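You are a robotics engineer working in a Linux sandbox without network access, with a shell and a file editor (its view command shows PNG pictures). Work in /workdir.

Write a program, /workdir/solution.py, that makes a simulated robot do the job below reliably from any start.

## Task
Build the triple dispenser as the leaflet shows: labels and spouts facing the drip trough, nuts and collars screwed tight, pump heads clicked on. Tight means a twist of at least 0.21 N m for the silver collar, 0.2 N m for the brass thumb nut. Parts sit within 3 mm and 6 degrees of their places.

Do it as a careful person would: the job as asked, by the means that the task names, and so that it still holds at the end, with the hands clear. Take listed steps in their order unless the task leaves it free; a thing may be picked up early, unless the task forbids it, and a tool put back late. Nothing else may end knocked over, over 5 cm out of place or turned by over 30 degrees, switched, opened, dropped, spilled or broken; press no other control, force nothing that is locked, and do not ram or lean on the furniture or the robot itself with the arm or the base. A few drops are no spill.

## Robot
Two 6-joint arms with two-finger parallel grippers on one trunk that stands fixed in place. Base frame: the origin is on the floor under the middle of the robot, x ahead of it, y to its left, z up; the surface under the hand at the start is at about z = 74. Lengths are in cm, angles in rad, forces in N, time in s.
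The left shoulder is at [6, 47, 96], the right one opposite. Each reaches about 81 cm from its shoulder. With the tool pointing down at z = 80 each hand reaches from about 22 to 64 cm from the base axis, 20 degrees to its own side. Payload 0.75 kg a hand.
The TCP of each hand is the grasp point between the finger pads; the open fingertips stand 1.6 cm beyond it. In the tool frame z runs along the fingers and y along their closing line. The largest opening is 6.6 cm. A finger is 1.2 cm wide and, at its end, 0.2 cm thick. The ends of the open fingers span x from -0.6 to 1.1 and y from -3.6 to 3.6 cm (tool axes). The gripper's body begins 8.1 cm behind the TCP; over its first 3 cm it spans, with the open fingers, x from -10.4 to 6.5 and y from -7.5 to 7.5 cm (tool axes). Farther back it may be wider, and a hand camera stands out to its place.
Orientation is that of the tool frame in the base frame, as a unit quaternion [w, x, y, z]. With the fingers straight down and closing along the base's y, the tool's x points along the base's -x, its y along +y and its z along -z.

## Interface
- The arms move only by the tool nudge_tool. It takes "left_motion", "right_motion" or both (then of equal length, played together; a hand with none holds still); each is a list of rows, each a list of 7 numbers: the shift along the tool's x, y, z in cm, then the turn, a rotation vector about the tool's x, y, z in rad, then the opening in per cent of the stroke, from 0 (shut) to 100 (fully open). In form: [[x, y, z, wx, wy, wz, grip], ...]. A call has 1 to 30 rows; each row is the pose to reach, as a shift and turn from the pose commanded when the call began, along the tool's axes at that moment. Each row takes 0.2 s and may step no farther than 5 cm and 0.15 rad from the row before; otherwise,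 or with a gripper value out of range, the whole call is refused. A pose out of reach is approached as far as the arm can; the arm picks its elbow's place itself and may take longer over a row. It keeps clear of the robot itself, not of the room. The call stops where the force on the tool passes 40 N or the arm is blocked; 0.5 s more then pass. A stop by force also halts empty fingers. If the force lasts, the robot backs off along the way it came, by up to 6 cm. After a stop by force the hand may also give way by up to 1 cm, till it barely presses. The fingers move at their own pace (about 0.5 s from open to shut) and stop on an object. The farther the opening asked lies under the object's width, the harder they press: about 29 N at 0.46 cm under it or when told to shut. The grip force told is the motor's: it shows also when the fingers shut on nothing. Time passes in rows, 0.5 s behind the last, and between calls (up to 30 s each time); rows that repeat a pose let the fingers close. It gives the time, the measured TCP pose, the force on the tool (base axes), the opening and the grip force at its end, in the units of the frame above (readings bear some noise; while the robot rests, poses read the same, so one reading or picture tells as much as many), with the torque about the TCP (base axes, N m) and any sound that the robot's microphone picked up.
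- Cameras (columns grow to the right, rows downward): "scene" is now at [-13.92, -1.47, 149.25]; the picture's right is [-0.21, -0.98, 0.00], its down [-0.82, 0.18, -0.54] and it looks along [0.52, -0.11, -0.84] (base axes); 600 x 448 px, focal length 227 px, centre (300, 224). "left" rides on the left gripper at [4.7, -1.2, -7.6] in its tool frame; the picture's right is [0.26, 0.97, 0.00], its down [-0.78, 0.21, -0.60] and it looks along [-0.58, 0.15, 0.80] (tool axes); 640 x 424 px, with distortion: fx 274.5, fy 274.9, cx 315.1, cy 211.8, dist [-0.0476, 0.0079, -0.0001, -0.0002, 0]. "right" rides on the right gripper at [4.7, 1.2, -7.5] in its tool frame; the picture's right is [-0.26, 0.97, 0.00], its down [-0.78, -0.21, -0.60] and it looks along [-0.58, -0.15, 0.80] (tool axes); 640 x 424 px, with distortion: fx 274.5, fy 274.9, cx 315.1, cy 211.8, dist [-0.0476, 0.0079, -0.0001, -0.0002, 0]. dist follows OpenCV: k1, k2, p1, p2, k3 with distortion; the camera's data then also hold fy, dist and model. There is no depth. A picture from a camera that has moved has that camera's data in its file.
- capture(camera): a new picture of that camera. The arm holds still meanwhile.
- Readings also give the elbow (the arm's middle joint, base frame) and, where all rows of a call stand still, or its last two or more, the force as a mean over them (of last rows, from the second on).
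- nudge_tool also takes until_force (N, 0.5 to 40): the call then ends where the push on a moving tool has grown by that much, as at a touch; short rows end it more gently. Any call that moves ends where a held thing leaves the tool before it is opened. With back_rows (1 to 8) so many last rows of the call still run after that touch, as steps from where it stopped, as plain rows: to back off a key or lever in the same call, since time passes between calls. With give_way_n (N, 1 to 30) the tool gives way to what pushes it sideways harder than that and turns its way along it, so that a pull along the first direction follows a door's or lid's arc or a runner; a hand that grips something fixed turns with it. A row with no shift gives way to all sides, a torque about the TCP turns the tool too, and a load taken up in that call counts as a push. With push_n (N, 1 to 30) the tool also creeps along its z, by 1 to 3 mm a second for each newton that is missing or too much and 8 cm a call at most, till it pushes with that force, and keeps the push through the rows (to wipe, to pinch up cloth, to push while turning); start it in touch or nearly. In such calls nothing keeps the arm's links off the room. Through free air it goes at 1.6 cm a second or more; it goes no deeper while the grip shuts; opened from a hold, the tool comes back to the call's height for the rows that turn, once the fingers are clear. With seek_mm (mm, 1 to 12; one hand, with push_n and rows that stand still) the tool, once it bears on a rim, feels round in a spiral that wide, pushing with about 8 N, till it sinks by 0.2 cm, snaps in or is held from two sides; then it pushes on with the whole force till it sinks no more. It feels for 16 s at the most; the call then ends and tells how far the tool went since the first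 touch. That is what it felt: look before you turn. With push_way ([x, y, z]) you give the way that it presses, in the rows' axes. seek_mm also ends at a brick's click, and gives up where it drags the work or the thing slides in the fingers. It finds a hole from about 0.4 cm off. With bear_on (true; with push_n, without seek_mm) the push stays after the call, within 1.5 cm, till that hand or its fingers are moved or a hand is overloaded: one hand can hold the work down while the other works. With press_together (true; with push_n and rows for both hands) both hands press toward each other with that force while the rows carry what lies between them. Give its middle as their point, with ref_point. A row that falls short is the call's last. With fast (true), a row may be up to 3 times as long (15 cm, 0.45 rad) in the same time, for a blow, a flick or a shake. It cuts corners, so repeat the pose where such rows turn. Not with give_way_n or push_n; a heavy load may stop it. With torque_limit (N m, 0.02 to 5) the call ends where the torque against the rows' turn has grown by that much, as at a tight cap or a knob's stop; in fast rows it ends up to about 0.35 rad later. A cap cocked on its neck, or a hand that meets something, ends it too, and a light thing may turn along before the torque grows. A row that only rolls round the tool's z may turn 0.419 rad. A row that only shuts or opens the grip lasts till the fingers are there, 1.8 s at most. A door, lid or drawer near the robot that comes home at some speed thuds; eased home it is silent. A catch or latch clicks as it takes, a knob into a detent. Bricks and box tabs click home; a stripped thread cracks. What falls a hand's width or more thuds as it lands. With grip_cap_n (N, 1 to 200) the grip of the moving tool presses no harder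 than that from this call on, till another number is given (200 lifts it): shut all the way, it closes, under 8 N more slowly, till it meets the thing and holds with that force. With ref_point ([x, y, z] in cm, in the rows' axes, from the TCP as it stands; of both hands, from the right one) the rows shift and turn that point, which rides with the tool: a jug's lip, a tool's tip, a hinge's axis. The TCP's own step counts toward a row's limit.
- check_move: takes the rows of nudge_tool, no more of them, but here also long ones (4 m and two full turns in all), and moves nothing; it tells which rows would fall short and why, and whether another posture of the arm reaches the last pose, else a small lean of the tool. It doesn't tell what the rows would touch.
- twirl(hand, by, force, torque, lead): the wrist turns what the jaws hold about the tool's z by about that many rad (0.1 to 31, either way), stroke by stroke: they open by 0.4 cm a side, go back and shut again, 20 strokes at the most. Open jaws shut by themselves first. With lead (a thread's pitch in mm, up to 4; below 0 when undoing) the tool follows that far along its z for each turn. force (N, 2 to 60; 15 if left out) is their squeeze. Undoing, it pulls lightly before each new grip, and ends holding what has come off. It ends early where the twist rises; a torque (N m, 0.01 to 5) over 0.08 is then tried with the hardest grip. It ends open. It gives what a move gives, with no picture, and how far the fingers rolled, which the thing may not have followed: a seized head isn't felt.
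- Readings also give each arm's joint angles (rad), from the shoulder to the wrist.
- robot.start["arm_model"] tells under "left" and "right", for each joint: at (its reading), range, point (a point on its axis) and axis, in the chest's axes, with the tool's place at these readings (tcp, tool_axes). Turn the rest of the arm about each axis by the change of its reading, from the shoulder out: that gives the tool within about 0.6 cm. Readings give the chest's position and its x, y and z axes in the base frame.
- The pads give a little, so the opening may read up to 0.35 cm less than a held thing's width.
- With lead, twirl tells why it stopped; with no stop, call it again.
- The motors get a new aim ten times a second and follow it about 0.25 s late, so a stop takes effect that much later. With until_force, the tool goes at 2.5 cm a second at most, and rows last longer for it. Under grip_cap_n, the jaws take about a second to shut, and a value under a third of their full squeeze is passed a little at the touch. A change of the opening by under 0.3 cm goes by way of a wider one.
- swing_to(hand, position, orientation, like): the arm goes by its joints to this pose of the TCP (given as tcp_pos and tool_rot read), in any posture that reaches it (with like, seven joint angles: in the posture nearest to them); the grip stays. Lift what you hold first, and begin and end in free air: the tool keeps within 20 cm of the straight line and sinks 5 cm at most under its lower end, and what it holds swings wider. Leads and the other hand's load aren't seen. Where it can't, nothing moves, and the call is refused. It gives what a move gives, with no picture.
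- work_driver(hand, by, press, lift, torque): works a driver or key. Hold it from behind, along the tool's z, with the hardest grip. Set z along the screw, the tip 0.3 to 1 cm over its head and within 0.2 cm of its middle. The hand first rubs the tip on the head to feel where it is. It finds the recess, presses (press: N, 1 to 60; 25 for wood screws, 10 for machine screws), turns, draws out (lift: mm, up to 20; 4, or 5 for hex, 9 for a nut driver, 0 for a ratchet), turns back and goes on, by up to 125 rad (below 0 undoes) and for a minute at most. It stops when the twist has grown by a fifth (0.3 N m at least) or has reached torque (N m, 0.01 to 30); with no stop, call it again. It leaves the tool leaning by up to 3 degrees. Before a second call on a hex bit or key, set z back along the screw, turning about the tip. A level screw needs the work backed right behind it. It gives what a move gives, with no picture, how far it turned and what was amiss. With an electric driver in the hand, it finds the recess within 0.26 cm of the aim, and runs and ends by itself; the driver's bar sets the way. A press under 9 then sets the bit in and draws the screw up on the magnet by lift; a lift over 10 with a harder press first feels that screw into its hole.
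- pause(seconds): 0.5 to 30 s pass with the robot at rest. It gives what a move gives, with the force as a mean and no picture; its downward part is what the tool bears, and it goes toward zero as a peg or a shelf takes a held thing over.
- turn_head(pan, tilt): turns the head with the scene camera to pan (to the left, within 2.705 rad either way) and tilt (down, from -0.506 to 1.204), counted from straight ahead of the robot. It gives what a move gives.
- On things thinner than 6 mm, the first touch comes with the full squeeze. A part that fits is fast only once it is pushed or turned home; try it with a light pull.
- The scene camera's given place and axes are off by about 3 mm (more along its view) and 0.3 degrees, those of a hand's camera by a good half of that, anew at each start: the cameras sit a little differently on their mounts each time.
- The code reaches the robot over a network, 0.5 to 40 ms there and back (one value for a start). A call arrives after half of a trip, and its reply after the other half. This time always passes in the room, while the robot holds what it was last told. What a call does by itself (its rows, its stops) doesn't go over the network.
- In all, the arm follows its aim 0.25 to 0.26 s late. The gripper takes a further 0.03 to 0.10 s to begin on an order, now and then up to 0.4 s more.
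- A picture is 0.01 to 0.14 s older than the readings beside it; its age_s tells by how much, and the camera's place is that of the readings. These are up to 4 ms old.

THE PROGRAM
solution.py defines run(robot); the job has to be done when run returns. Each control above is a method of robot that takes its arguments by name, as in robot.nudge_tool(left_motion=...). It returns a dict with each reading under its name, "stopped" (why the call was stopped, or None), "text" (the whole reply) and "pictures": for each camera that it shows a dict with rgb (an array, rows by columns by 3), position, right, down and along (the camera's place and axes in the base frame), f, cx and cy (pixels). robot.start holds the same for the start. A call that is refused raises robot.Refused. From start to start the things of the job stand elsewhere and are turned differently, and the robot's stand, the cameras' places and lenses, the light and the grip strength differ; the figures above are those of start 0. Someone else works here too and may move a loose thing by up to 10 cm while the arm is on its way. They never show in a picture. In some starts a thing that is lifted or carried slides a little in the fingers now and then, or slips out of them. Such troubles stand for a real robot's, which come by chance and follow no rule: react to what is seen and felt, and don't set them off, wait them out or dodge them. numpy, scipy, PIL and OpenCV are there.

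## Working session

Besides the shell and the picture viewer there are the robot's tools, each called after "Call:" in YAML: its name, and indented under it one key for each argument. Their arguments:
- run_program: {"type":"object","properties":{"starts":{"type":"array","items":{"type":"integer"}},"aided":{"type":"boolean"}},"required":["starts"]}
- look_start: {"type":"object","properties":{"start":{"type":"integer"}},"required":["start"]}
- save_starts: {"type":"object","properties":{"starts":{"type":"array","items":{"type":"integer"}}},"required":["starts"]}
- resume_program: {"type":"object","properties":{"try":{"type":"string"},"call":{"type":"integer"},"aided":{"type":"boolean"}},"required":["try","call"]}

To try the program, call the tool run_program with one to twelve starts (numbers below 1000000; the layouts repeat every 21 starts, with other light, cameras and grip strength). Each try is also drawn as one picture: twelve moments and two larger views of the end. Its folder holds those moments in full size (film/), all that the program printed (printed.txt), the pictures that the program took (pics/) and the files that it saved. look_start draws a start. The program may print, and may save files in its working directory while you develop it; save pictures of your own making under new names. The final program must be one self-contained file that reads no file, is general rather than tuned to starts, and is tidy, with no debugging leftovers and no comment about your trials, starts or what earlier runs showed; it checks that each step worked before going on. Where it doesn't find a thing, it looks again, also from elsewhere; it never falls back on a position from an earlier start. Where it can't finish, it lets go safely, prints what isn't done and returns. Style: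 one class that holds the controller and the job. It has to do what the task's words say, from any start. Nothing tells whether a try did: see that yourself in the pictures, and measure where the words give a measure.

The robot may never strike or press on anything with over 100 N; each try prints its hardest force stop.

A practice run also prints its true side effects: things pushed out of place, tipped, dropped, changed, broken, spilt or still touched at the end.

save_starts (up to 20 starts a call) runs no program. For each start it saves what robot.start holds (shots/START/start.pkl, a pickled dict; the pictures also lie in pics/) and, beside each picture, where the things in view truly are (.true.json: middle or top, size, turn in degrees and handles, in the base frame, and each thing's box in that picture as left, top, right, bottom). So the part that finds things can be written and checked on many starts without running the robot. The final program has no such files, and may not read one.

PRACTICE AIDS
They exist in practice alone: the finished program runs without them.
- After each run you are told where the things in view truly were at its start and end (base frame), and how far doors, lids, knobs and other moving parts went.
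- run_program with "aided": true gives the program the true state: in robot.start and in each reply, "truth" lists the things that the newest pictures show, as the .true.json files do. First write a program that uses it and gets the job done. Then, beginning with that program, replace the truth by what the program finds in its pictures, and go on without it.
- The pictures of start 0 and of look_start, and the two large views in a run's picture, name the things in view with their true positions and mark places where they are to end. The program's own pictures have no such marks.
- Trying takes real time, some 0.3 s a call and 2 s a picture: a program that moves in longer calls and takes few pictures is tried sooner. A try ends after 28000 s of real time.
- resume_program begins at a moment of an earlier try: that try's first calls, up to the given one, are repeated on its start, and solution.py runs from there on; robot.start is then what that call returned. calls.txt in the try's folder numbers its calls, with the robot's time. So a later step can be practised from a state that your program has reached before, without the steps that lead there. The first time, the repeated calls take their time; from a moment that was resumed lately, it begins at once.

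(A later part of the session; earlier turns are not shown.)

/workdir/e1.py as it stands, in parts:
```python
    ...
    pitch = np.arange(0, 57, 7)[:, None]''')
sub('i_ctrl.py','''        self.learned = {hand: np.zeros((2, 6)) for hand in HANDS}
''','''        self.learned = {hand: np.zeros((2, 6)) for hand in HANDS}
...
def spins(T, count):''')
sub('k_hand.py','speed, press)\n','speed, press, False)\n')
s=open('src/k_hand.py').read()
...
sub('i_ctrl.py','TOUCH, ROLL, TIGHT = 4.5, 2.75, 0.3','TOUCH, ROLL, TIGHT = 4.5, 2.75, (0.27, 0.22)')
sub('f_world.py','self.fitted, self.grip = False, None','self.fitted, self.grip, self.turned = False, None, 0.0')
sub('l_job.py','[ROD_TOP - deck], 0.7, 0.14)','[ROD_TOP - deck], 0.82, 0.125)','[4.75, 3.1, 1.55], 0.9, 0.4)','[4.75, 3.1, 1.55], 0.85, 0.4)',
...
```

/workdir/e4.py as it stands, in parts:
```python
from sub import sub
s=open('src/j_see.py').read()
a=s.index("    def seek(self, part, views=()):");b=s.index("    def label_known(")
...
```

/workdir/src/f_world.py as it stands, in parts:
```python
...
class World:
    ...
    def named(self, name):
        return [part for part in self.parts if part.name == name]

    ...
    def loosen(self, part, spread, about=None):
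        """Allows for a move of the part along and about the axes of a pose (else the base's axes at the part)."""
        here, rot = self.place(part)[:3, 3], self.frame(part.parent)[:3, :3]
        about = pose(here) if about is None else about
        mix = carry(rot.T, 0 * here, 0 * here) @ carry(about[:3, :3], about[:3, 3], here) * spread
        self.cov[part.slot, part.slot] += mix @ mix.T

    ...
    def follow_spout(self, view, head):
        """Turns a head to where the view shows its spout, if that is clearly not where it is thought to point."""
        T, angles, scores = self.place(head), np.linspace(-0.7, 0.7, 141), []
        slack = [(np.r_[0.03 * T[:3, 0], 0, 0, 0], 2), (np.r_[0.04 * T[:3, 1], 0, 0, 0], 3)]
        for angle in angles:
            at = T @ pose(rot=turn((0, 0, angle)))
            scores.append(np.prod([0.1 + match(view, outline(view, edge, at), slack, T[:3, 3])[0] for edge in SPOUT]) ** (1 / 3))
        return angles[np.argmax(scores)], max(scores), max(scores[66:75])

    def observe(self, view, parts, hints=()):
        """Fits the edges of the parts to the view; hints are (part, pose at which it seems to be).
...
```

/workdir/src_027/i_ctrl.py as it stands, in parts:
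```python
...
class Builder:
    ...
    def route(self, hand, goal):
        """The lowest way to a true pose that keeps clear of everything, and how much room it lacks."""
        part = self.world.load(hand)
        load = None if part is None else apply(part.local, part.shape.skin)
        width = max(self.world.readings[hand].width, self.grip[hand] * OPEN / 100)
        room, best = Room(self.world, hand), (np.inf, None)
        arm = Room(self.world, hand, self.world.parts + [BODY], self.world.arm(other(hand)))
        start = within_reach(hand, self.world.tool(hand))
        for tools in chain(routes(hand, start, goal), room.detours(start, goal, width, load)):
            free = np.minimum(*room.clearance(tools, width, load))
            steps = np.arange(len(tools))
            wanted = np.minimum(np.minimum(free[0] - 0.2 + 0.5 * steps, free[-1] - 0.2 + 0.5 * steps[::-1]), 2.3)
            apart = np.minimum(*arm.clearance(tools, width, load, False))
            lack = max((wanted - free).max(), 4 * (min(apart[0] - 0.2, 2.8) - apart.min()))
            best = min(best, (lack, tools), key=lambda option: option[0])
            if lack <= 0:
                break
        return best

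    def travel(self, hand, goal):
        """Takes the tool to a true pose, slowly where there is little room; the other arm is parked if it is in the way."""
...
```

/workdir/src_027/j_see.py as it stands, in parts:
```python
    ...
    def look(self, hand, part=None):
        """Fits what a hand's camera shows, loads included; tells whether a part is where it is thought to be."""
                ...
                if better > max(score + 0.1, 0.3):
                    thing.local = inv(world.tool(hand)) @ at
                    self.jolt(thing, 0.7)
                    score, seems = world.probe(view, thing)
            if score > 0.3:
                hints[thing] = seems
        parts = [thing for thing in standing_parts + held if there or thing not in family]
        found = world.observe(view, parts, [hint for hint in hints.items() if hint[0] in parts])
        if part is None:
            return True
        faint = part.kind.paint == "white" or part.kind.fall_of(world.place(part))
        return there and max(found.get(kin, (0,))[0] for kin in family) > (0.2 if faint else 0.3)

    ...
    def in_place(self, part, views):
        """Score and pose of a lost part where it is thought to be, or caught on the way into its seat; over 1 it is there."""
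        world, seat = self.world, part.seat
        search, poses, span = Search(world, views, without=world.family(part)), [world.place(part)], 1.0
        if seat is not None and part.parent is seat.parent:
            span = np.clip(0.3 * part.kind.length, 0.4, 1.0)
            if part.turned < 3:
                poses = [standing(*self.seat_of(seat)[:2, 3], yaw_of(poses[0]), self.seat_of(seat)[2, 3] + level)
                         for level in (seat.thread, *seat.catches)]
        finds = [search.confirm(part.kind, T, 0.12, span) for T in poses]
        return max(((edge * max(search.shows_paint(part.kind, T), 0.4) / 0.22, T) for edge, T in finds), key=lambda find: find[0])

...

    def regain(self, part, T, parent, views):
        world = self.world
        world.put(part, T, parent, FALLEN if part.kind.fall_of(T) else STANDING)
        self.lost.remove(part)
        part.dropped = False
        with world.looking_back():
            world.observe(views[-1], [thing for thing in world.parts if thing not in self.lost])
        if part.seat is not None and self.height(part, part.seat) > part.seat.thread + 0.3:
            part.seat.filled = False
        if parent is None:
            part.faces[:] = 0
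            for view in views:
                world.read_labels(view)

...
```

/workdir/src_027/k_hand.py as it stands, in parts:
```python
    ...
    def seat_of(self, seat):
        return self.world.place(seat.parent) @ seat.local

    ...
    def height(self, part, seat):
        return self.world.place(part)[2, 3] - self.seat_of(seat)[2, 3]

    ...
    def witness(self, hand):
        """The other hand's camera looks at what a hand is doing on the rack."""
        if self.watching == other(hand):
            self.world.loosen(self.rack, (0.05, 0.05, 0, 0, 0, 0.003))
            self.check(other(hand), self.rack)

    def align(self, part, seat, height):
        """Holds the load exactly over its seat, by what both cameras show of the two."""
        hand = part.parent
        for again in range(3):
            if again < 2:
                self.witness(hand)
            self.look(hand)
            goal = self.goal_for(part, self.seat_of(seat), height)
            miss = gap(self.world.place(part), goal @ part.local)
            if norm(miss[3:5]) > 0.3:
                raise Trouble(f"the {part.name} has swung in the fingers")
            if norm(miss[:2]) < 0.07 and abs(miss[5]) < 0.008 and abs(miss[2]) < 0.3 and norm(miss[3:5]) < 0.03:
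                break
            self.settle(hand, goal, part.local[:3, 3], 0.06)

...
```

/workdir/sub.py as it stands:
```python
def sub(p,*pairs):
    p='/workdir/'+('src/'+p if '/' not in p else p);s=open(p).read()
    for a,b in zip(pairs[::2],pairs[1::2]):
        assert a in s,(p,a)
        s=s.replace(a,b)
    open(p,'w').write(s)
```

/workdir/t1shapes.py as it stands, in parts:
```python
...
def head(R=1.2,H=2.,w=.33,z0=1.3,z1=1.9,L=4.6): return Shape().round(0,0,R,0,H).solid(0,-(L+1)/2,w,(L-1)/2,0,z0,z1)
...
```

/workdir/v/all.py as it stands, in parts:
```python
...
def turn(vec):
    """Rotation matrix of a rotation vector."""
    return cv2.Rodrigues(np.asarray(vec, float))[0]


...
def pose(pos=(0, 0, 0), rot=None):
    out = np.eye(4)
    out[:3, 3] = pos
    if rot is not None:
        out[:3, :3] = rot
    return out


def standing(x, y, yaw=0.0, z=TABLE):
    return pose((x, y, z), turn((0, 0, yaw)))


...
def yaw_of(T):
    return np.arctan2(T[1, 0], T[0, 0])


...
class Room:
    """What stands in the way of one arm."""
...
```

```bash
cd /workdir; cat > e7.py <<'EOF'
from sub import sub
sub('f_world.py', '''        return angles[np.argmax(scores)], max(scores), max(scores[66:75])
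''', '''        if max(scores) > max(0.45, *scores[66:75]) + 0.15:
            head.local = head.local @ pose(rot=turn((0, 0, angles[np.argmax(scores)])))
            self.loosen(head, (0, 0, 0, 0, 0, 0.02), T)
            self.observe(view, [head])
''')
sub('j_see.py', '''        if part is None:
            return True
        faint''', '''        for head in world.named("head"):
            if head.parent == hand or (head is part and head.parent is not None):
                world.follow_spout(view, head)
        if part is None:
            return True
        faint''',
'''                poses = [standing(*self.seat_of(seat)[:2, 3], yaw_of(poses[0]), self.seat_of(seat)[2, 3] + level)
                         for level in (seat.thread, *seat.catches)]
''', '''                levels = [seat.thread] + [catch for catch in seat.catches if not seat.thread or catch > seat.thread + 1]
                poses = [standing(*self.seat_of(seat)[:2, 3], yaw_of(poses[0]), self.seat_of(seat)[2, 3] + level) for level in levels]
''',
'''        if part.seat is not None and self.height(part, part.seat) > part.seat.thread + 0.3:
            part.seat.filled = False
''', '''        if seat is not None:
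            seat.filled = parent is seat.parent and (seat.filled or seat.thread > 0) and self.height(part, seat) < seat.thread + 0.3
''',
'''    def regain(self, part, T, parent, views):
        world = self.world
''', '''    def regain(self, part, T, parent, views):
        world, seat = self.world, part.seat
''')
sub('k_hand.py', '''        for again in range(3):
            if again < 2:
                self.witness(hand)
            self.look(hand)
''', '''        for again in range(3):
            if again == 1:
                self.witness(hand)
            self.look(hand)
            if again == 0:
                self.witness(hand)
''')
sub('i_ctrl.py', '''room, best = Room(self.world, hand), (np.inf, None)''', '''room, tight = Room(self.world, hand), [(np.inf, np.inf, None)]''',
'''            best = min(best, (lack, tools), key=lambda option: option[0])
            if lack <= 0:
                break
        return best
''', '''            if lack <= 0:
                return lack, tools
            tight.append((lack + 0.03 * max(T[2, 3] for T in tools), lack, tools))
        return min(tight, key=lambda option: option[0])[1:]
''')
EOF
PYTHONPATH=. python3 e7.py; cat src/c_parts.py; sed -n '/^def match/,$p' src/d_view.py; cat devlib.py
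```

```text
# ------------------------------------------------------------------ the parts

# The rack's frame has x along the row of bottles and the trough on its -y side.
PLATE, POCKET, ROW, GUTTER, PITCH, ROD, ROD_TOP = 2.1, 0.75, 2.24, -3.46, 7.0, 12.8, 12.5
BOTTLE, SLEEVE, BAR, NUT, COLLAR, FLANGE, PUMP = 12.6, 8.6, 0.5, 1.3, 1.8, 9.55, 12.9
DECK, STAND, HOLES = PLATE + SLEEVE + BAR, 10.6, (-5.5, 0.0, 5.5)
OPEN, TIP, PAD = 6.62, 1.58, 0.28
SLIDING, CARRYING, FITTING = range(3)
ALONG, ACROSS = (0, 180), (90, 270)


def rack_shape():
    shape = Shape().filler(-14.8, 14.8, -6.25, 6.25, 0, POCKET)
    for y0, y1 in ((-6.25, GUTTER - 1.92), (GUTTER + 1.92, ROW - 2.71), (ROW + 2.71, 6.25)):
        shape.filler(-14.8, 14.8, y0, y1, 0, PLATE)
    for side in (-1, 1):
        shape.filler(*sorted((side * 2.71, side * 4.29)), -1.6, 6.25, 0, PLATE)
        shape.filler(*sorted((side * 9.71, side * 14.8)), -1.6, 6.25, 0, PLATE)
        shape.filler(*sorted((side * 10.12, side * 14.8)), -6.25, 0, 0, PLATE)
        shape.round(side * ROD, ROW, 0.39, PLATE, ROD_TOP, top=0.3, foot=0)
    shape.rim(0, 0, 14.8, 6.25, 0, PLATE).rim(0, 0, 14.8, 6.25, 0, 0.22, 0.5)
    for x, y, a, b in [(0, GUTTER, 10.12, 1.92)] + [(k * PITCH, ROW, 2.71, 2.71) for k in (-1, 0, 1)]:
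        shape.rim(x, y, a, b, 0, PLATE, 0.7).rim(x, y, a, b, 0, POCKET, 0.15)
    return shape


def trough_shape():
    shape = Shape().filler(-9.8, 9.8, -1.7, 1.7, 0, 0.28)
    for side in (-1, 1):
        shape.filler(-9.7, 9.7, *sorted((side * 1.52, side * 1.8)), 0.1, 2.55)
        shape.filler(*sorted((side * 9.72, side * 10)), -1.5, 1.5, 0.1, 2.55)
    shape.walls.append((0, 0, 10, 1.8, 0.4, 0, 2.6, 0.5))
    return shape.rim(0, 0, 10, 1.8, 0.4, 2.55).rim(0, 0, 10, 1.8, 0.4, 0.1, 0.5).rim(0, 0, 9.72, 1.52, 0.1, 2.55)


def grid_shape():
    shape = Shape().solid(0, 0, 9.5, 1.4, 0, 1.85, 2.05, foot=0, wall=0).rim(0, 0, 9.45, 1.36, 0, 1.85, 0.8)
    for side in (-1, 1):
        shape.round(side * 3.5, 0, 0.66, 2.05, 3.4, foot=0.3).solid(side * 9.4, 0, 0.1, 1.4, 0, 0, 1.85, 0, 0.3, 0.5)
    for x in (k * PITCH + slot * 0.8 for k in (-1, 0, 1) for slot in range(-2, 3)):
        for edge, z in product((x - 0.24, x + 0.24), (1.85, 2.05)):
            shape.line((edge, -0.8, z), (edge, 0.8, z), 0.3, 0.5)
    return shape


def bottle_shape():
    shape = Shape().solid(0, 0, 2.6, 2.6, 0.6, 0.1, 8.7).solid(0, 0, 1.9, 1.9, 0.6, 8.7, 9.4, 0, 0, 0)
    return shape.round(0, 0, 1.22, 9.4, BOTTLE, foot=0, wall=0.5).ring(0, 0, 0.93, BOTTLE, 2)


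def bar_shape():
    shape = Shape().solid(0, 0, 14.6, 2.15, 0, 0, BAR, foot=0.5, wall=0)
    for x, r in ((-ROD, 0.45), (-PITCH, 1.44), (0, 1.44), (PITCH, 1.44), (ROD, 0.45)):
        shape.ring(x, 0, r, BAR)
    return shape


def ring_shape(outer, hole, bore, height, side=1.0):
    return Shape().round(0, 0, outer, 0, height, foot=0.3, wall=side).ring(0, 0, hole, height).ring(0, 0, bore, 0)


def nut_shape():
    shape = Shape().round(0, 0, 1.3, 0.38, NUT, foot=0.5).round(0, 0, 0.78, 0, 0.38, top=0)
    return shape.ring(0, 0, 0.41, NUT).ring(0, 0, 0.48, 0)


def pump_shape():
    shape = Shape().round(0, 0, 0.2, 0, 7, top=0, foot=0.5, wall=1.5).round(0, 0, 0.6, 7, FLANGE, top=0, foot=0, wall=0.5)
    shape.round(0, 0, 1.24, FLANGE, 9.73, foot=0.5, wall=0)
    return shape.round(0, 0, 0.68, 9.73, 11.1, foot=0.3).round(0, 0, 0.32, 11.1, PUMP, foot=0.3)


def head_shape():
    shape = Shape().round(0, 0, 1.2, 0, 2, foot=0.2, wall=0.5).ring(0, 0, 0.38, 0)
    return shape.solid(0, -2.7, 0.35, 1.7, 0, 1.3, 1.85, foot=0.5)


def stand_shape():
    shape = Shape().solid(0, 0, 8.5, 2, 0, 9.85, STAND, foot=0.5).solid(0, 0, 8.5, 3.5, 0, 0, 0.7, foot=0.5)
    return shape.filler(-8.5, -7.8, -2, 2, 0, 10).filler(7.8, 8.5, -2, 2, 0, 10)


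def rest_shape():
    shape = Shape().filler(-10, 10, -0.7, 0.7, 0, 0.6)
    return shape.filler(-10.9, -9.5, -2.7, 2.7, 0, 1.4).filler(9.5, 10.9, -2.7, 2.7, 0, 1.4)


def leaflet_shape():
    shape = Shape().filler(-21.2, 21.2, 0, 6, 0, 1).line((-21.2, -0.1, 0.3), (21.2, -0.1, 0.3), pitch=1)
    for side in (-21.3, 21.3):
        shape.line((side, 0, 0.3), (side, 15.4, 26.3), pitch=1)
    for step in range(10):
        shape.filler(-21.2, 21.2, 1.54 * step, 1.54 * step + 2, 2.63 * step, 2.63 * step + 2.63)
    return shape


class Grip:
    """Where the pads hold a part: a spot, the lowest level of the fingertips, the width, the closing lines.

    firm tells what the grip is good for: SLIDING the part, also CARRYING it, or also FITTING it.
    """

    def __init__(self, spot, floor, width, ways=(0,), spare=2.4, leans=(0,), cost=0.0, firm=FITTING, steepest=56):
        self.spot, self.room, self.width, self.ways = np.array(spot, float), spot[2] - floor, width, np.radians(ways)
        self.opening, self.loose, self.rest = min(width + spare, OPEN), width + 1.0, pose()
        self.leans, self.cost, self.firm, self.steepest = np.radians(leans), cost, firm, steepest

    def tool(self, way, pitch, lean=0.0):
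        """The tool's pose in the part's frame."""
        rot = turn((0, 0, way - np.pi / 2)) @ turn((lean, 0, 0)) @ turn((0, pitch, 0)) @ DOWN
        depth = (self.room - 0.5 * abs(rot[2, 0])) / max(-rot[2, 2], 0.05)
        return inv(self.rest) @ pose(apply(self.rest, self.spot) - rot @ (PAD, 0, TIP - np.clip(depth, 0.1, 1.3)), rot)


class Fall:
    """How a fallen part lies, tilted by some degrees about an axis, and the tilts at which it may be let go.

    Its grips are given by a spot, how far the fingertips reach below that, the width and the closing lines.
    """

    def __init__(self, tilt, onward, *grips, axis=(1, 0, 0)):
        self.tilt, self.onward, self.axis = tilt, onward, np.array(axis, float)
        self.grips = [Grip(spot, spot[2] - room, width, ways, 2.0, cost=0.5 * k, firm=CARRYING)
                      for k, (spot, room, width, ways) in enumerate(grips)]


class Kind:
    """A kind of thing: its shape and paint, the levels and turns at which it is sought, and its grips.

    alike tells how many turns about the upright look the same, 0 for a round thing; doubts are turns
    in degrees that colour alone does not tell apart; falls are the ways in which it may lie after a drop.
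    """

    def __init__(self, name, shape, paint, levels, alike, grips=(), turns=None, doubts=(0,), falls=()):
        self.name, self.shape, self.paint, self.levels, self.alike, self.grips = name, shape, paint, levels, alike, grips
        self.turns, self.doubts, self.falls = turns or (0, 2 * np.pi / alike if alike else 0), doubts, falls
        self.length = np.abs(shape.corners[..., :2]).max()
        self.size = max(self.length, shape.middle[2])
        for fall in falls:
            fall.rest = shape.tilted(fall.axis * fall.tilt)
            for grip in fall.grips:
                grip.rest = fall.rest

    def fall_of(self, T):
        """How a thing of this kind lies at the pose T; None if it stands."""
        return max(self.falls, key=lambda fall: fall.rest[2, :3] @ T[2, :3], default=None) if T[2, 2] < 0.9 else None


def askew(*angles):
    """The closing lines at these angles to a part's x."""
    return [way + angle for way in ALONG for angle in angles]


def bottle_kind(name, paint):
    neck = Grip((0, 0, 11.6), 10.5, 2.44, range(0, 360, 15))
    return Kind(name, bottle_shape(), paint, [4, 8, 11.5], 1, [neck], (0, np.pi / 2), (0, -30, 30),
                [Fall(90, (0,), *[((0, 0, z), 1.2, 5.2, ALONG) for z in (6.3, 3.5)])])


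KINDS = {kind.name: kind for kind in (
    Kind("rack", rack_shape(), "black", [0.6], 1, [Grip((0, -1, 1.7), 1.0, 1.07, ACROSS, 1.8, (0, -8, 8))] + [
        Grip((x, 1.6, 1.7), 1.0, 1.58, ALONG, 1.8, (0, -8, 8), 1.5) for x in (-3.5, 3.5)], (0, np.pi), (0, 180)),
    Kind("leaflet", leaflet_shape(), "white", [0.5], 1, turns=(-2.0, -1.1)),
    Kind("stand", stand_shape(), "wood", [0.5, 10.3], 2, [Grip((x, 0, 10.2), 9.4, 4.0, ACROSS) for x in (0, -2.8, 2.8)]),
    Kind("rest", rest_shape(), "wood", [1.0], 2),
    bottle_kind("shampoo", "brown"), bottle_kind("conditioner", "white"), bottle_kind("body wash", "green"),
    Kind("bar", bar_shape(), "steel", [0.4], 2, [Grip((0, 0, 0.3), -0.5, 4.3, ACROSS, 1.6)] + [
        grip for side in (-1, 1) for grip in (
            Grip((3.5 * side, 0, 0.3), -0.5, 4.3, ACROSS, 1.6, cost=0.6),
            Grip((3.5 * side, 0, 0.3), -0.25, 4.25, ALONG, 2.0, (0, -5, 5, -10, 10), 1.5, CARRYING, 35),
            Grip((13.3 * side, 0, 0.3), -0.5, 4.3, ACROSS, 1.4, (0, -6, 6, -12, 12), firm=SLIDING))]),
    Kind("trough", trough_shape(), "steel", [0.2], 2, [
        Grip((x, 0, 2.2), 1.5, 3.6, ACROSS, cost=abs(x) / 6) for x in (0, -3, 3)], falls=[
        Fall(90, (35, 45), *[((x, 1.5, 1.28), 0.9, 2.55, ACROSS) for x in (0, -3, 3)]),
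        Fall(180, (123, -123), *[((x, 0, 0.4), 0.6, 3.6, ACROSS) for x in (0, -3, 3)])]),
    Kind("grid", grid_shape(), "steel", [2.0], 2, [
        Grip((x, 0, 2.9), 2.15, 1.32, range(0, 360, 15), 1.4) for x in (-3.5, 3.5)], falls=[
        Fall(tilt, (0, 15, 28), *[((x, 0, 2.9), 0.65, 1.32, ALONG) for x in (-3.5, 3.5)]) for tilt in (90, 119)] + [
        Fall(180, (135, -135), *[((x, 0, 1.95), 0.5, 2.8, ACROSS) for x in (0, -3, 3)])]),
    Kind("sleeve", ring_shape(1.07, 0.52, 0.52, SLEEVE, 0.5), "steel", [8.4], 0, [Grip((0, 0, 7.5), 6.3, 2.14)],
         falls=[Fall(90, (0,), *[((0, 0, z), 0.95, 2.14, ALONG) for z in (5.8, 7.5, 3.5)])]),
    Kind("nut", nut_shape(), "brass", [0.8], 0, [Grip((0, 0, 0.8), 0.2, 2.6)],
         falls=[Fall(90, (0, 15), ((0, 0, 0.8), 0.65, 2.6, ALONG), ((0, 0, 0.65), 0.65, NUT, ACROSS)),
                Fall(180, (90,), ((0, 0, 0.7), 0.55, 2.6, ALONG))]),
    Kind("collar", ring_shape(1.66, 0.74, 1.35, COLLAR), "steel", [1.2], 0, [Grip((0, 0, 1.2), 0.3, 3.32)],
         falls=[Fall(90, (0, 15), ((0, 0, 1.0), 0.8, 3.32, ALONG), ((0, 1.3, 0.9), 0.8, COLLAR, ACROSS)),
                Fall(180, (90,), ((0, 0, 0.9), 0.75, 3.32, ALONG))]),
    Kind("head", head_shape(), "black", [1.6], 1, [
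        Grip((0, 0, 1.3), 0.3, 2.4, askew(0, -15, 15, -30, 30)),
        Grip((0, 0, 1.3), 0.3, 2.4, askew(-45, 45), cost=1.5),
        Grip((0, 0, 1.3), 0.3, 2.4, askew(-55, 55), 4.2, cost=3.0, firm=CARRYING),
        Grip((0, -1.6, 1.55), 0.5, 5.6, ACROSS, cost=5.0)], falls=[
        Fall(90, (0, 15, 33), ((0, -1.6, 1.55), 0.95, 5.6, ACROSS), ((0, 0, 1), 0.45, 2.0, ALONG), axis=(0, side, 0)) for side in (-1, 1)] + [
        Fall(180, (90, -90), ((0, -1.6, 1.45), 0.5, 5.6, ACROSS), ((0, 0, 0.7), 0.8, 2.4, ALONG),
             ((0, 0, 0.7), 0.8, 2.4, askew(-40, -20, 20, 40)), axis=(0, 1, 0))]),
    Kind("pump", pump_shape(), "white", [9.6], 0, [Grip((0, 0, 10.7), 9.85, 1.36, spare=0.9)],
         falls=[Fall(84, (), ((0, 0, 10.6), 0.7, 1.36, ALONG))]),
)}
FURNITURE = ("rack", "stand", "rest", "leaflet")
BOTTLES = ("shampoo", "conditioner", "body wash")
STOCK = ({"stand": 1, "shampoo": 1, "body wash": 1, "trough": 1, "grid": 1, "bar": 1, "nut": 2},
         {"conditioner": 1, "head": 3, "sleeve": 2, "collar": 3})
NEEDED = {"trough": 1, "grid": 1, **dict.fromkeys(BOTTLES, 1), "sleeve": 2, "bar": 1, "nut": 2, "pump": 3, "collar": 3, "head": 3}
def match(view, edges, steps, pivot):
    """Tries every sum of one multiple of each (step, count) on an outline.

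    Gives the edge contrast at the best of them, and that step about the pivot.
    """
    points, pixels, normals, weights = edges
    if weights.sum() < 4:
        return 0.0, np.zeros(6)
    some = np.searchsorted(np.cumsum(weights), (np.arange(96) + 0.5) / 96 * weights.sum())
    points, pixels, normals = points[some], pixels[some], normals[some]
    tries = np.stack(np.meshgrid(*(np.arange(-n, n + 1) for _, n in steps)), -1).reshape(-1, len(steps))
    moves = np.array([view.project(points + s[:3] + np.cross(s[3:], points - pivot)) - pixels for s, _ in steps], np.float32)
    col, row = (np.clip(tries.astype(np.float32) @ moves[..., k] + (pixels[:, k] + 0.5).astype(np.float32),
                        0, view.size[k] - 1).astype(np.int32) for k in (0, 1))
    bins = np.round(np.arctan2(normals[:, 1], normals[:, 0]) / np.pi * BINS).astype(np.int32) % BINS
    spots = row * view.size[0] + col
    contrast = view.ridges.ravel()[spots + bins * view.free.size].sum(1) / 255
    score = contrast / np.maximum(view.free.ravel()[spots].sum(1), 0.75 * len(some))
    best = (score * (1 - 0.04 * ((tries / [max(n, 1) for _, n in steps]) ** 2).sum(1))).argmax()
    return float(score[best]), tries[best] @ np.array([s for s, _ in steps])


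def slide(view, kind, T, span, twist, edges):
    """Score and pose of a thing with these edges that may have moved by span and turned by twist on its level."""
    cell = max(1.3 * norm(T[:3, 3] - view.T[:3, 3]) / view.focal[0], span / 18)
    size = kind.size if abs(T[2, 2]) < 0.9 else kind.length * (kind.alike > 0)
    turns = min(int(np.ceil(twist * size / cell)), 5)
    axes = np.eye(6)
    steps = [(axes[0] * cell, int(np.ceil(span / cell))), (axes[1] * cell, int(np.ceil(span / cell))),
             (axes[5] * twist / max(turns, 1), turns)]
    pivot = apply(T, kind.shape.middle)
    score, step = match(view, edges, steps, pivot)
    return score, stepped(T, step, pivot)
import pickle,json,sys,glob
_src=''.join(open(f).read() for f in sorted(glob.glob('/workdir/'+__import__('os').environ.get('SRC','src')+'/[a-z]_*.py')))
exec(compile(_src,'/workdir/v/all.py','exec'))
open('/workdir/v/all.py','w').write(_src)
def f1(v,n=1): return '['+' '.join(f'{x:.{n}f}' for x in np.ravel(v))+']'
def restore(S):
    b=Builder.__new__(Builder);W=b.world=World();W.mean,W.cov,W.table=S['mean'].copy(),S['cov'].copy(),S['table'];W.creams=dict(S.get('creams',{}))
    for name,slot,par,local,faces,fitted,grip in S['parts']:
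        p=Part(KINDS[name],slot);p.local,p.faces,p.fitted=local.copy(),faces.copy(),fitted;p.grip=None if grip is None else [*p.kind.grips,*(g for f in getattr(p.kind,"falls",()) for g in f.grips)][grip];p.parent=par;W.parts.append(p)
    for p in W.parts:
        if isinstance(p.parent,int): p.parent=W.parts[p.parent]
    for h,d in S['rd'].items():
        r=Reading.__new__(Reading);r.__dict__.update(d);W.readings[h]=r
    b.aim,b.grip,b.learned=dict(S['aim']),dict(S['grip']),S['learned'];b.lost=[W.parts[i] for i in S.get('lost',[])];b.rack=W.parts[0] if W.parts else None
    b.adrift=set();b.ways={h:np.zeros(6) for h in HANDS};b.watching=None;b.snapped=False;b.view=None
    return b
def shot(run,k):
    D=pickle.load(open(f'/workdir/runs/{run}/shot{k}.pkl','rb'));b=restore(D['state']);pic={**D['pic'],'rgb':cv2.imdecode(D['pic']['rgb'],1)}
    b.capture=lambda cam:b.world.view(pic,cam);return b,D['h'],pic,D
def overlay(W,v,scale=1):
    im=cv2.resize(np.ascontiguousarray(v.rgb[...,::-1]),None,fx=scale,fy=scale,interpolation=cv2.INTER_CUBIC)
    for p in W.parts:
        px=outline(v,p.shape,W.place(p))[1]
        if len(px): px=outline(v,p.shape,W.place(p),W.blockers(v,p))[1]
        for x,y in ((px+.5)*scale-.5).round().astype(int): im[y:y+1+(scale>2),x:x+1+(scale>2)]=(0,255,0) if p.parent in HANDS else (0,0,255)
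    return im
def set_joints(W,h,q):
    r=Reading.__new__(Reading);r.__dict__.update(vars(W.readings[h]));r.joints=q;r.pose=tool_at(h,q);W.note(h,r)
```

```bash
cd /workdir; ls runs | grep 027; for s in 84 85 87; do echo == $s; grep -nE "Trouble|seek|regain|found|Giving" runs/027_start$s/log.txt | cut -c1-170 | head -24; done; cat crop.py; sed -n 1,200p exp/dev.py
```

```text
027_start84
027_start85
027_start86
027_start87
027_start88
027_start89
027_start90
027_start92
027_start94
027_start95
027_start98
027_start99
== 84
19:Trouble: the grid slipped from the fingers.
20:   84 c59 == seek grid
24:  102 c68   found [33.1 -34.2 74.0] [0.06 -0.55 0.00]-2
29:Trouble: the grid is not where it should be.
30:  114 c74 == seek grid
45:  216 c130 TROUBLE the grid is not to be found
46:Trouble: the grid is not to be found.
47:  220 c132 == seek grid
52:  242 c144   found [33.0 -34.1 76.2] [1.49 -0.38 2.91]1
62:Trouble: the fingers do not get around the grid.
63:  273 c171 == seek grid
78:  364 c228   found [31.2 -12.2 77.5] [-0.30 21.36 4.20]7
85:Trouble: the grid was not caught.
86:  378 c237 == seek grid
101:  473 c293   found [30.1 -12.9 79.5] [-1.43 20.72 6.20]6
108:Trouble: the grid was not caught.
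109:  487 c302 == seek grid
124:  588 c360   found [29.8 -11.9 79.5] [-1.72 21.75 6.21]7
131:Trouble: the grid was not caught.
132:  603 c368 == seek grid
147:  704 c426   found [30.1 -12.3 79.5] [-1.44 21.29 6.19]7
154:Trouble: the grid was not caught.
155:  724 c437 == seek grid
170:  823 c495   found [32.9 -34.0 76.2] [1.45 -0.35 2.90]1
== 85
66:Trouble: the nut is not where it should be.
67:  229 c146 == seek nut
70:  244 c151   found [41.4 -1.4 74.0] -
145:Trouble: the body wash slipped from the fingers.
146:  459 c283 == seek body wash
150:  474 c291   found [34.8 21.9 74.0] [0.20 0.30 -0.00]-90
169:Trouble: the body wash slipped from the fingers.
170:  536 c324 == seek body wash
172:  548 c329   found [38.8 -16.8 76.1] [0.31 0.75 1.42]0
178:Trouble: the body wash is not where it should be.
179:  559 c333 == seek body wash
181:  569 c338   found [38.8 -16.3 76.1] [0.30 1.35 1.42]3
187:Trouble: the body wash is not where it should be.
188:  579 c342 == seek body wash
190:  589 c347   found [38.8 -16.6 76.1] [0.30 1.01 1.42]2
196:Trouble: the body wash is not where it should be.
197:  600 c351 == seek body wash
208:  678 c394   found [38.7 -16.4 76.1] [0.22 1.17 1.42]2
214:Trouble: the body wash is not where it should be.
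215:  688 c398 == seek body wash
224:  748 c433   found [42.0 -16.3 78.6] [3.54 1.34 3.94]0
230:Trouble: the right arm was stopped in row 14 (right hand): the force on the tool passed its limit at 50 N (the readings are from after the stop); the commanded pose i
235:Trouble: the right arm was stopped in row 4 (right hand): the force on the tool passed its limit at 43 N (the readings are from after the stop); the commanded pose is
240:Trouble: the right arm was stopped in row 4 (right hand): the force on the tool passed its limit at 46 N (the readings are from after the stop); the commanded pose is
== 87
239:Trouble: nut.
240:  771 c478 == seek nut
244:  800 c490   found [30.1 -12.3 75.3] -
252:Trouble: the nut slipped from the fingers.
253:  814 c500 == seek nut
257:  836 c510   found [29.3 -12.7 74.0] -
260:Trouble: there is no way to move the nut.
263:Trouble: there is no way to move the nut.
326:Trouble: pump.
327:  979 c622 == seek pump
329:  987 c628   found [34.7 -7.3 77.9] [-0.12 -0.43 0.19]
367:Trouble: pump.
368: 1078 c693 == seek pump
370: 1083 c698   found [50.7 -39.9 75.2] [0.06 -0.57 0.11]
439:Trouble: collar.
440: 1220 c802 == seek collar
444: 1235 c811   found [25.0 -43.3 74.0] [-0.47 -0.38 0.00]
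517:Trouble: head.
518: 1389 c927 == seek head
532: 1513 c988   found [38.3 5.5 77.3] -
539:Trouble: the head was not caught.
546:Trouble: the head was not caught.
547: 1542 c1006 == seek head
561: 1646 c1062   found [38.3 5.4 77.3] -
from devlib import *
# crop.py size half run:k:x,y,z ...   (raw crops around a base point; suffix ! draws the overlay)
size,half=int(sys.argv[1]),float(sys.argv[2]);ims=[]
for a in sys.argv[3:]:
    run,k,c=a.rstrip('!').split(':');b,h,pic,D=shot(run,int(k));W=b.world;v=W.view(pic,h);c=np.array(c.split(','),float)
    x,y=v.project(c)[0];r=int(half*v.focal[0]/norm(c-v.T[:3,3]))
    im=overlay(W,v,1) if a.endswith('!') else np.ascontiguousarray(pic['rgb'][...,::-1])
    im=cv2.resize(cv2.getRectSubPix(im,(2*r,2*r),(float(x),float(y))),(size,size),interpolation=cv2.INTER_CUBIC)
    cv2.putText(im,f'{run[4:]}#{k}',(3,14),0,.5,(0,0,255),1);ims.append(im)
n=max(1,1280//size);ims+=[0*ims[0]]*(-len(ims)%min(n,len(ims)))
cv2.imwrite('v/a.png',np.vstack([np.hstack(ims[i:i+n]) for i in range(0,len(ims),n)]))
import contextlib,resource,pickle,time,os,traceback,re
NAME={'dispenser rack':'rack','shampoo bottle':'shampoo','white pump':'pump','conditioner bottle':'conditioner','body wash bottle':'body wash','spacer sleeve':'sleeve','lock bar':'bar','drip trough':'trough','drip grid':'grid','silver collar':'collar','black pump head':'head','brass thumb nut':'nut'}
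cv2.setNumThreads(1)
def f1(v,n=1): return '['+' '.join(f'{x:.{n}f}' for x in np.ravel(v))+']'
def all_grips(k): return [*k.grips,*(g for f in k.falls for g in f.grips)]
class Spy:
    def __init__(s,robot,owner): s.r=robot;s.o=owner;s.start=robot.start;s.n=0;s.clock=0;s.truth=None;s.Refused=robot.Refused;s.seen=set()
    def __getattr__(s,k):
        f=getattr(s.r,k)
        def g(**a):
            s.n+=1;r=f(**a);s.clock=r.get('clock',s.clock);s.truth=r.get('truth',s.truth) if k=='capture' else s.truth;s.reply=r
            t=r.get('text','');h='left' if 'left_motion' in a else 'right'
            snd=[l for l in t.splitlines() if l.startswith('heard')]
            opt={x:y for x,y in a.items() if 'motion' not in x}
            if k=='nudge_tool' and (r.get('stopped') or snd or 'torque_limit' in a or 'seek_mm' in a):
                st=r.get('stopped') or '';key=re.sub(r'[\d.]+','',st)
                if key in s.seen: st=re.sub(r'stopped in row (\d+) \(\w+ hand\): (.{0,18}).*',r'r\1 \2',st)
                s.seen.add(key)
                s.o.say('     !',*[f'{x[:3]}={y}' for x,y in opt.items()],f"/{len(a[h+'_motion'])}",st,*snd,'F',f1(r[h+'_ft_force'],0),f"M{r[h+'_wrist_torque'][2]:.2f}")
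            elif k!='nudge_tool' and (r.get('stopped') or snd): s.o.say('     !',k,r.get('stopped'),*snd)
            for l in t.splitlines():
                key=re.sub(r'[\d.-]+','',l)[:40]
                if not l.startswith(('left_','right_','chest','head','clock','stopped in','heard')) and key not in s.seen and k!='capture': s.seen.add(key);s.o.say('  NEW',k,l[:200])
            if k=='twirl' or a.get('seek_mm'): s.o.say('  TEXT',[l for l in t.splitlines() if not l.startswith(('left_','right_','chest','head','clock'))])
            return r
        return g
class Dev(Builder):
    def __init__(s,robot):
        s.f=open('log.txt','w');s.plays=[];s.k=0;s.step='';s.short=[];s.shots=[]
        super().__init__(robot);s.robot=Spy(robot,s)
    def say(s,*a): print(f'{s.robot.clock:5.0f} c{s.robot.n}',*a,file=s.f,flush=True)
    def state(s):
        W=s.world;ix=lambda p:W.parts.index(p) if isinstance(p,Part) else p
        return dict(creams=W.creams,mean=W.mean,cov=W.cov,table=W.table,parts=[(p.name,p.slot,ix(p.parent),p.local,p.faces,p.fitted,p.grip and all_grips(p.kind).index(p.grip)) for p in W.parts],aim=s.aim,grip=s.grip,learned=s.learned,rd={h:vars(r) for h,r in W.readings.items()},n=s.robot.n,lost=[ix(p) for p in s.lost])
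    def play(s,hand,aims,**o):
        a0,q0=s.aim[hand],s.joints(hand);r=super().play(hand,aims,**o);h=s.world.load(hand)
        s.plays.append(dict(adrift=hand in s.adrift,h=hand,n=s.robot.n,t=s.robot.clock,a0=joints_for(hand,a0),q0=q0,aims=[joints_for(hand,T) for T in aims],q=s.joints(hand),stop=r['stopped'],load=h and h.name,step=s.step,f=s.world.readings[hand].force,o=o,fn=[x.name for x in traceback.extract_stack()[-8:-1]]));return r
    def mark(s,name):
        pickle.dump(s.plays,open('plays.pkl','wb'))
        pickle.dump(s.state(),open(f'state{s.robot.n}.pkl','wb'));s.say('==',name)
    def true_of(s,p):
        T=s.world.place(p);c=[]
        for t in s.robot.truth or []:
            if NAME.get(t['name'])==p.name:
                X=standing(*t['centre'][:2],np.radians(t['yaw']),t['foot_top_z'][0])@pose((0,1.7*(p.name=='head'),0));c.append((norm(gap(T,X)[:3]),X))
        c=[x for x in c if x[0]<4 or len(s.world.named(p.name))==1]
        return min(c,key=lambda a:a[0])[1] if c else None
    def err(s,p):
        X=s.true_of(p)
        if X is None: return '-'
        T=s.world.place(p);return f1((T-X)[:3,3],2)+(f'{np.degrees(wrap(yaw_of(T)-yaw_of(X),2*np.pi/p.kind.alike)):.0f}' if p.kind.alike else '')
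    def capture(s,camera):
        r=s.robot.capture(camera=camera);s.k+=1;s.pic=r['pictures'][camera]
        if os.path.exists('/workdir/KEEP'): pickle.dump(dict(h=camera,pic={**s.pic,'rgb':cv2.imencode('.png',s.pic['rgb'])[1]},truth=r.get('truth'),state=s.state()),open(f'shot{s.k}.pkl','wb'))
        s.listen(r);return s.world.view(s.pic,camera)
    def overlay(s,v,text):
        W=s.world;im=np.ascontiguousarray(v.rgb[...,::-1])
        for p in W.parts:
            px=outline(v,p.shape,W.place(p))[1]
            if len(px): px=outline(v,p.shape,W.place(p),W.blockers(v,p))[1]
            for x,y in px.round().astype(int): im[y,x]=(0,255,0) if p.parent in HANDS else (0,0,255)
        cv2.putText(im,f'{s.k} {text}',(4,418),0,.6,(0,255,255),2);cv2.imwrite(f'o{s.k:03}.jpg',im,[1,92])
    def look(s,hand,part=None):
        W=s.world;q=W.load(hand);L=q and q.local;ok=super().look(hand,part)
        if q and norm((g:=gap(L@pose(q.grip.spot),q.local@pose(q.grip.spot)))*(1,1,1,3,3,3))>.25: s.say('  MOVED IN HAND',f1(g,2))
        h=W.load(hand) or W.load(other(hand));p=h or part;seat=getattr(s,'seat',None)
        s.say(f'   #{s.k}',hand[0],'' if ok else 'NOT SEEN',p and p.name,p and s.err(p),*(['rack',s.err(s.rack)] if s.robot.truth else []),*([s.off(h,seat)] if h and seat else []),*([f'h {s.height(s.thing,seat):.2f}'] if s.step.startswith('screw') else []))
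        s.overlay(s.view,f'{s.step}');return ok
    def grasp(s,part,hold,source,*a):
        s.seat=None;s.step='grasp '+part.name;s.say('grasp',part.name,hold.hand,hold.pitch,all_grips(part.kind).index(hold.grip),f'{hold.cost:.1f}',f1(s.world.place(part)[:3,3]));super().grasp(part,hold,source,*a);s.say('  in',f1(apply(part.local,part.grip.spot),2))
    def set_grip(s,hand,w,*a):
        r=super().set_grip(hand,w,*a)
        if w==0: s.say('  width',r,s.robot.reply[hand+'_gripper_force'])
        return r
    def set_down(s,part,poses): s.step='down '+part.name;super().set_down(part,poses);s.say('down',part.name,f1(s.world.place(part)[:3,3]));s.short.append('>'+part.name[:2])
    def off(s,part,seat): T=s.world.place(part);g=gap(s.goal_for(part,s.seat_of(seat))@part.local,T);return f1(g[:3],2)+f1(np.degrees(g[3:]))
    def insert(s,part,seat): s.seat=seat;s.step='insert '+part.name;super().insert(part,seat)
    def screw(s,part,seat): s.seat=seat;s.thing=part;s.step='screw '+part.name;s.mark(s.step);super().screw(part,seat)
    def roll(s,hand,to,*a,**o):
        q=s.joints(hand)[5];T=s.world.tool(hand);r=super().roll(hand,to,*a,**o)
        if o: s.say(f'  rolled {s.joints(hand)[5]-q:.2f} sum {s.thing.turned+s.joints(hand)[5]-q:.1f} in',f1(apply(inv(T),s.world.place(s.thing)[:3,3]),2),'>',f1(apply(inv(s.world.tool(hand)),s.world.place(s.thing)[:3,3]),2),'w',s.world.readings[hand].width)
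        return r
    def anchor(s,hand): super().anchor(hand);s.anchors=getattr(s,'anchors',0)+1
    def relax(s,hand): s.F=s.world.readings[hand].force;super().relax(hand)
    def lower(s,part,T,height,*a,**o):
        r=super().lower(part,T,height,*a,**o);F=s.world.readings[part.parent].force;s.say(f'  lower {height:.2f}',s.off(part,s.seat) if s.seat else f'{s.world.place(part)[2,3]-T[2,3]:.2f}','F',f1(F,0),*(['TOUCH',f1(s.F,0)] if r else []));return r
    def wiggle(s,part,seat,*a): super().wiggle(part,seat,*a);s.say('  wiggle',*a,s.off(part,seat));s.short.append('~')
    def peck(s,part,seat,*a): r=super().peck(part,seat,*a);s.say('  peck',r);s.short.append('^');return r
    def ends_in(s,part,seat): r=super().ends_in(part,seat);s.say('  ends in',r);return r
    def seems_in(s,part,seat,level): h=s.height(part,seat);r=super().seems_in(part,seat,level);s.say(f'  seems in {part.name} {r} {h:.2f}',s.off(part,seat));r or s.short.append('?');return r
    def sits_wrong(s,part,seat): r=super().sits_wrong(part,seat);r and s.say('  SITS WRONG');return r
    def align(s,part,seat,*a): s.say('aim',f1(seat.local[:3,3]-seat.spot,2),f'{np.degrees(yaw_of(seat.local)):.1f}');super().align(part,seat,*a)
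    def seek(s,part,*a): s.mark('seek '+part.name);s.short.append('seek:'+part.name);super().seek(part,*a);s.say('  found',f1(s.world.place(part)[:3,3]),s.err(part))
    def right(s,part): s.mark('right '+part.name);s.short.append('right:'+part.name);super().right(part)
    def sightings(s,part,*a):
        r=super().sightings(part,*a);s.say(f'  #{s.k} sightings',*[f'{c:.2f}@{f1(apply(T,part.shape.middle)[:2])}t{np.degrees(np.arccos(np.clip(T[2,2],-1,1))):.0f}' for c,T in r[:3]]);return r
    def label_known(s,b): f=f1(b.faces);k=super().label_known(b);s.say('label',b.name,f,k);return k
    def watch(s,hand,*a): super().watch(hand,*a);s.watching or s.say('NO WITNESS')
    def recover(s,t):
        s.say('TROUBLE',t);s.short.append(f'<{t}>')
        with contextlib.redirect_stdout(s.f): super().recover(t)
    def fit(s,part,seat): s.mark('fit '+part.name);super().fit(part,seat);s.short.append(part.name[0])
    def drag(s,p,lane): s.mark('drag to '+f1(lane[-1][:2,3]));super().drag(p,lane);s.say('dragged',f1(s.world.place(p)[:2,3]),f'{np.degrees(yaw_of(s.world.place(p))):.0f}');s.short.append('D')
    def assemble(s):
        s.mark('assemble');pickle.dump([(p.name,s.world.place(p),p.faces) for p in s.world.parts]+[('table',s.world.table,0)],open('world.pkl','wb'));super().assemble()
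def guarded(b,f):
    t=time.time()
    try: f()
    except Trouble as e: b.short.append(f'FAIL {e}');b.say('FAIL',e)
    except Exception: b.short.append(traceback.format_exc()[-500:]);b.say(traceback.format_exc())
    b.mark('end');print(*b.short,f'| anchors {b.anchors} real {time.time()-t:.0f} cpu {time.process_time():.0f} MB {resource.getrusage(0).ru_maxrss//1024}')
def run(robot):
    b=Dev(robot);guarded(b,b.work)
```

```bash
cd /workdir; sed -n 19,34p runs/027_start84/log.txt | cut -c1-150; sed -n 169,192p runs/027_start85/log.txt | cut -c1-150; sed -n 517,546p runs/027_start87/log.txt | cut -c1-150
```

```text
Trouble: the grid slipped from the fingers.
   84 c59 == seek grid
   92 c64   #20 in place 0.31 [34.4 -33.2 74.0]
   92 c64   #20 sightings 1.71@[32.9 -33.9]t0 0.54@[34.0 -28.3]t90 0.28@[29.1 -37.7]t90
  102 c68   #22 sightings 1.62@[33.0 -34.1]t0 0.78@[22.3 -35.8]t0 0.61@[22.3 -38.0]t0
  102 c68   found [33.1 -34.2 74.0] [0.06 -0.55 0.00]-2
  102 c68 grasp grid right 0 1 0.0 [33.1 -34.2 74.0]
  108 c70    #23 r  grid [0.36 0.08 0.00]-2 rack [0.10 -0.26 0.01]-1
  111 c72    #24 r NOT SEEN grid [-0.74 0.38 0.10]-15 rack [0.10 -0.26 0.01]-1
  111 c72 TROUBLE the grid is not where it should be
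Trouble: the grid is not where it should be.
  114 c74 == seek grid
  121 c78   #26 in place 0.31 [32.8 -33.5 74.0]
  121 c78   #26 sightings 0.78@[22.3 -43.1]t0 0.61@[22.3 -37.7]t0 0.56@[22.3 -32.4]t0
  131 c82   #28 sightings 0.16@[31.4 -38.9]t0
  140 c86   #30 sightings 0.26@[31.9 -32.2]t0 0.23@[31.6 -34.6]t0 0.13@[31.7 -40.6]t0
Trouble: the body wash slipped from the fingers.
  536 c324 == seek body wash
  548 c329   #79 in place 1.53 [38.8 -16.8 76.1]
  548 c329   found [38.8 -16.8 76.1] [0.31 0.75 1.42]0
  548 c329 == fit body wash
  548 c329 label body wash [3.0 -1.0 -1.0 -1.0] True
  548 c329 grasp body wash right 0 0 0.0 [38.8 -16.8 76.1]
  557 c332    #80 r NOT SEEN body wash [0.30 0.75 1.42]0 rack [0.48 0.20 0.02]-0
  557 c332 TROUBLE the body wash is not where it should be
Trouble: the body wash is not where it should be.
  559 c333 == seek body wash
  569 c338   #82 in place 1.42 [38.8 -16.3 76.1]
  569 c338   found [38.8 -16.3 76.1] [0.30 1.35 1.42]3
  569 c338 == fit body wash
  569 c338 label body wash [3.0 -1.0 -1.0 -1.0] True
  569 c338 grasp body wash right 0 0 0.0 [38.8 -16.3 76.1]
  577 c341    #83 r NOT SEEN body wash [0.30 1.35 1.42]3 rack [0.47 0.19 0.02]-0
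  577 c341 TROUBLE the body wash is not where it should be
Trouble: the body wash is not where it should be.
  579 c342 == seek body wash
  589 c347   #85 in place 1.45 [38.8 -16.6 76.1]
  589 c347   found [38.8 -16.6 76.1] [0.30 1.01 1.42]2
  589 c347 == fit body wash
  589 c347 label body wash [3.0 -1.0 -1.0 -1.0] True
Trouble: head.
 1389 c927 == seek head
 1400 c933   #240 in place 0.64 [34.5 -14.9 89.8]
 1400 c933   #240 sightings 0.46@[22.1 -12.3]t0 0.45@[22.2 -6.4]t0 0.36@[42.6 -25.1]t90
 1411 c938   #242 sightings 0.33@[29.2 -12.7]t90 0.07@[28.7 -15.0]t0
 1422 c943   #244 sightings 0.23@[29.1 -12.6]t90 0.16@[23.1 0.6]t0 0.16@[22.5 -2.2]t0
 1440 c954   #249 sightings 0.80@[56.5 47.7]t0 0.72@[71.7 47.2]t0 0.66@[53.7 47.7]t0
 1448 c958   #251 sightings
 1464 c965   #253 sightings
 1478 c975   #258 sightings 0.62@[79.9 -25.5]t90 0.41@[76.2 -26.1]t90 0.21@[21.7 27.4]t0
 1478 c975   #258 sightings 0.60@[32.0 -5.5]t90 0.33@[37.0 0.9]t90 0.32@[33.7 1.6]t90
 1486 c979   #260 sightings 0.30@[36.4 0.4]t90 0.29@[36.8 -10.9]t0 0.27@[33.0 1.1]t90
 1502 c984   #262 sightings 0.49@[37.2 -2.9]t90 0.33@[37.3 -7.7]t0 0.29@[36.5 -5.6]t0
 1502 c984   #262 sightings 1.41@[31.3 5.1]t90 1.17@[31.6 -19.8]t90 0.69@[38.8 -19.2]t90
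 1513 c988   #264 sightings 1.58@[38.2 6.4]t90 0.76@[31.5 6.2]t90 0.62@[31.4 -0.2]t90
 1513 c988   found [38.3 5.5 77.3] -
 1513 c988 == right head
 1513 c988 grasp head left 42 6 3.9 [38.3 5.5 77.3]
 1521 c990    #265 l  head - rack [-0.11 -0.33 0.06]0
 1523 c992    #266 l  head - rack [-0.11 -0.33 0.06]0
 1528 c995   width 0.0 23.3
 1529 c996 TROUBLE the head was not caught
Trouble: the head was not caught.
 1531 c997 == right head
 1531 c997 grasp head left 35 6 2.8 [38.6 6.0 77.1]
 1533 c999    #267 l  head - rack [-0.11 -0.33 0.06]-1
 1535 c1001    #268 l  head - rack [-0.11 -0.33 0.06]-1
 1538 c1004   width 0.02 22.7
 1540 c1005 TROUBLE the head was not caught
Trouble: the head was not caught.
```

```bash
cd /workdir; export OMP_NUM_THREADS=1; rm -f v/a.png; python3 crop.py 320 11 '027_start84:21:33,-34,76' '027_start84:22:33,-34,76' '027_start84:24:33,-34,76!' '027_start84:26:33,-34,76' '027_start85:78:38.8,-16.8,81' '027_start85:79:38.8,-16.8,81' '027_start85:80:38.8,-16.8,84!' '027_start85:82:38.8,-16.8,81!' '027_start87:263:38,6,77' '027_start87:264:38,6,77' '027_start87:265:38,6,77!' '027_start87:266:38,6,77!'
```

```text
(no output)
```

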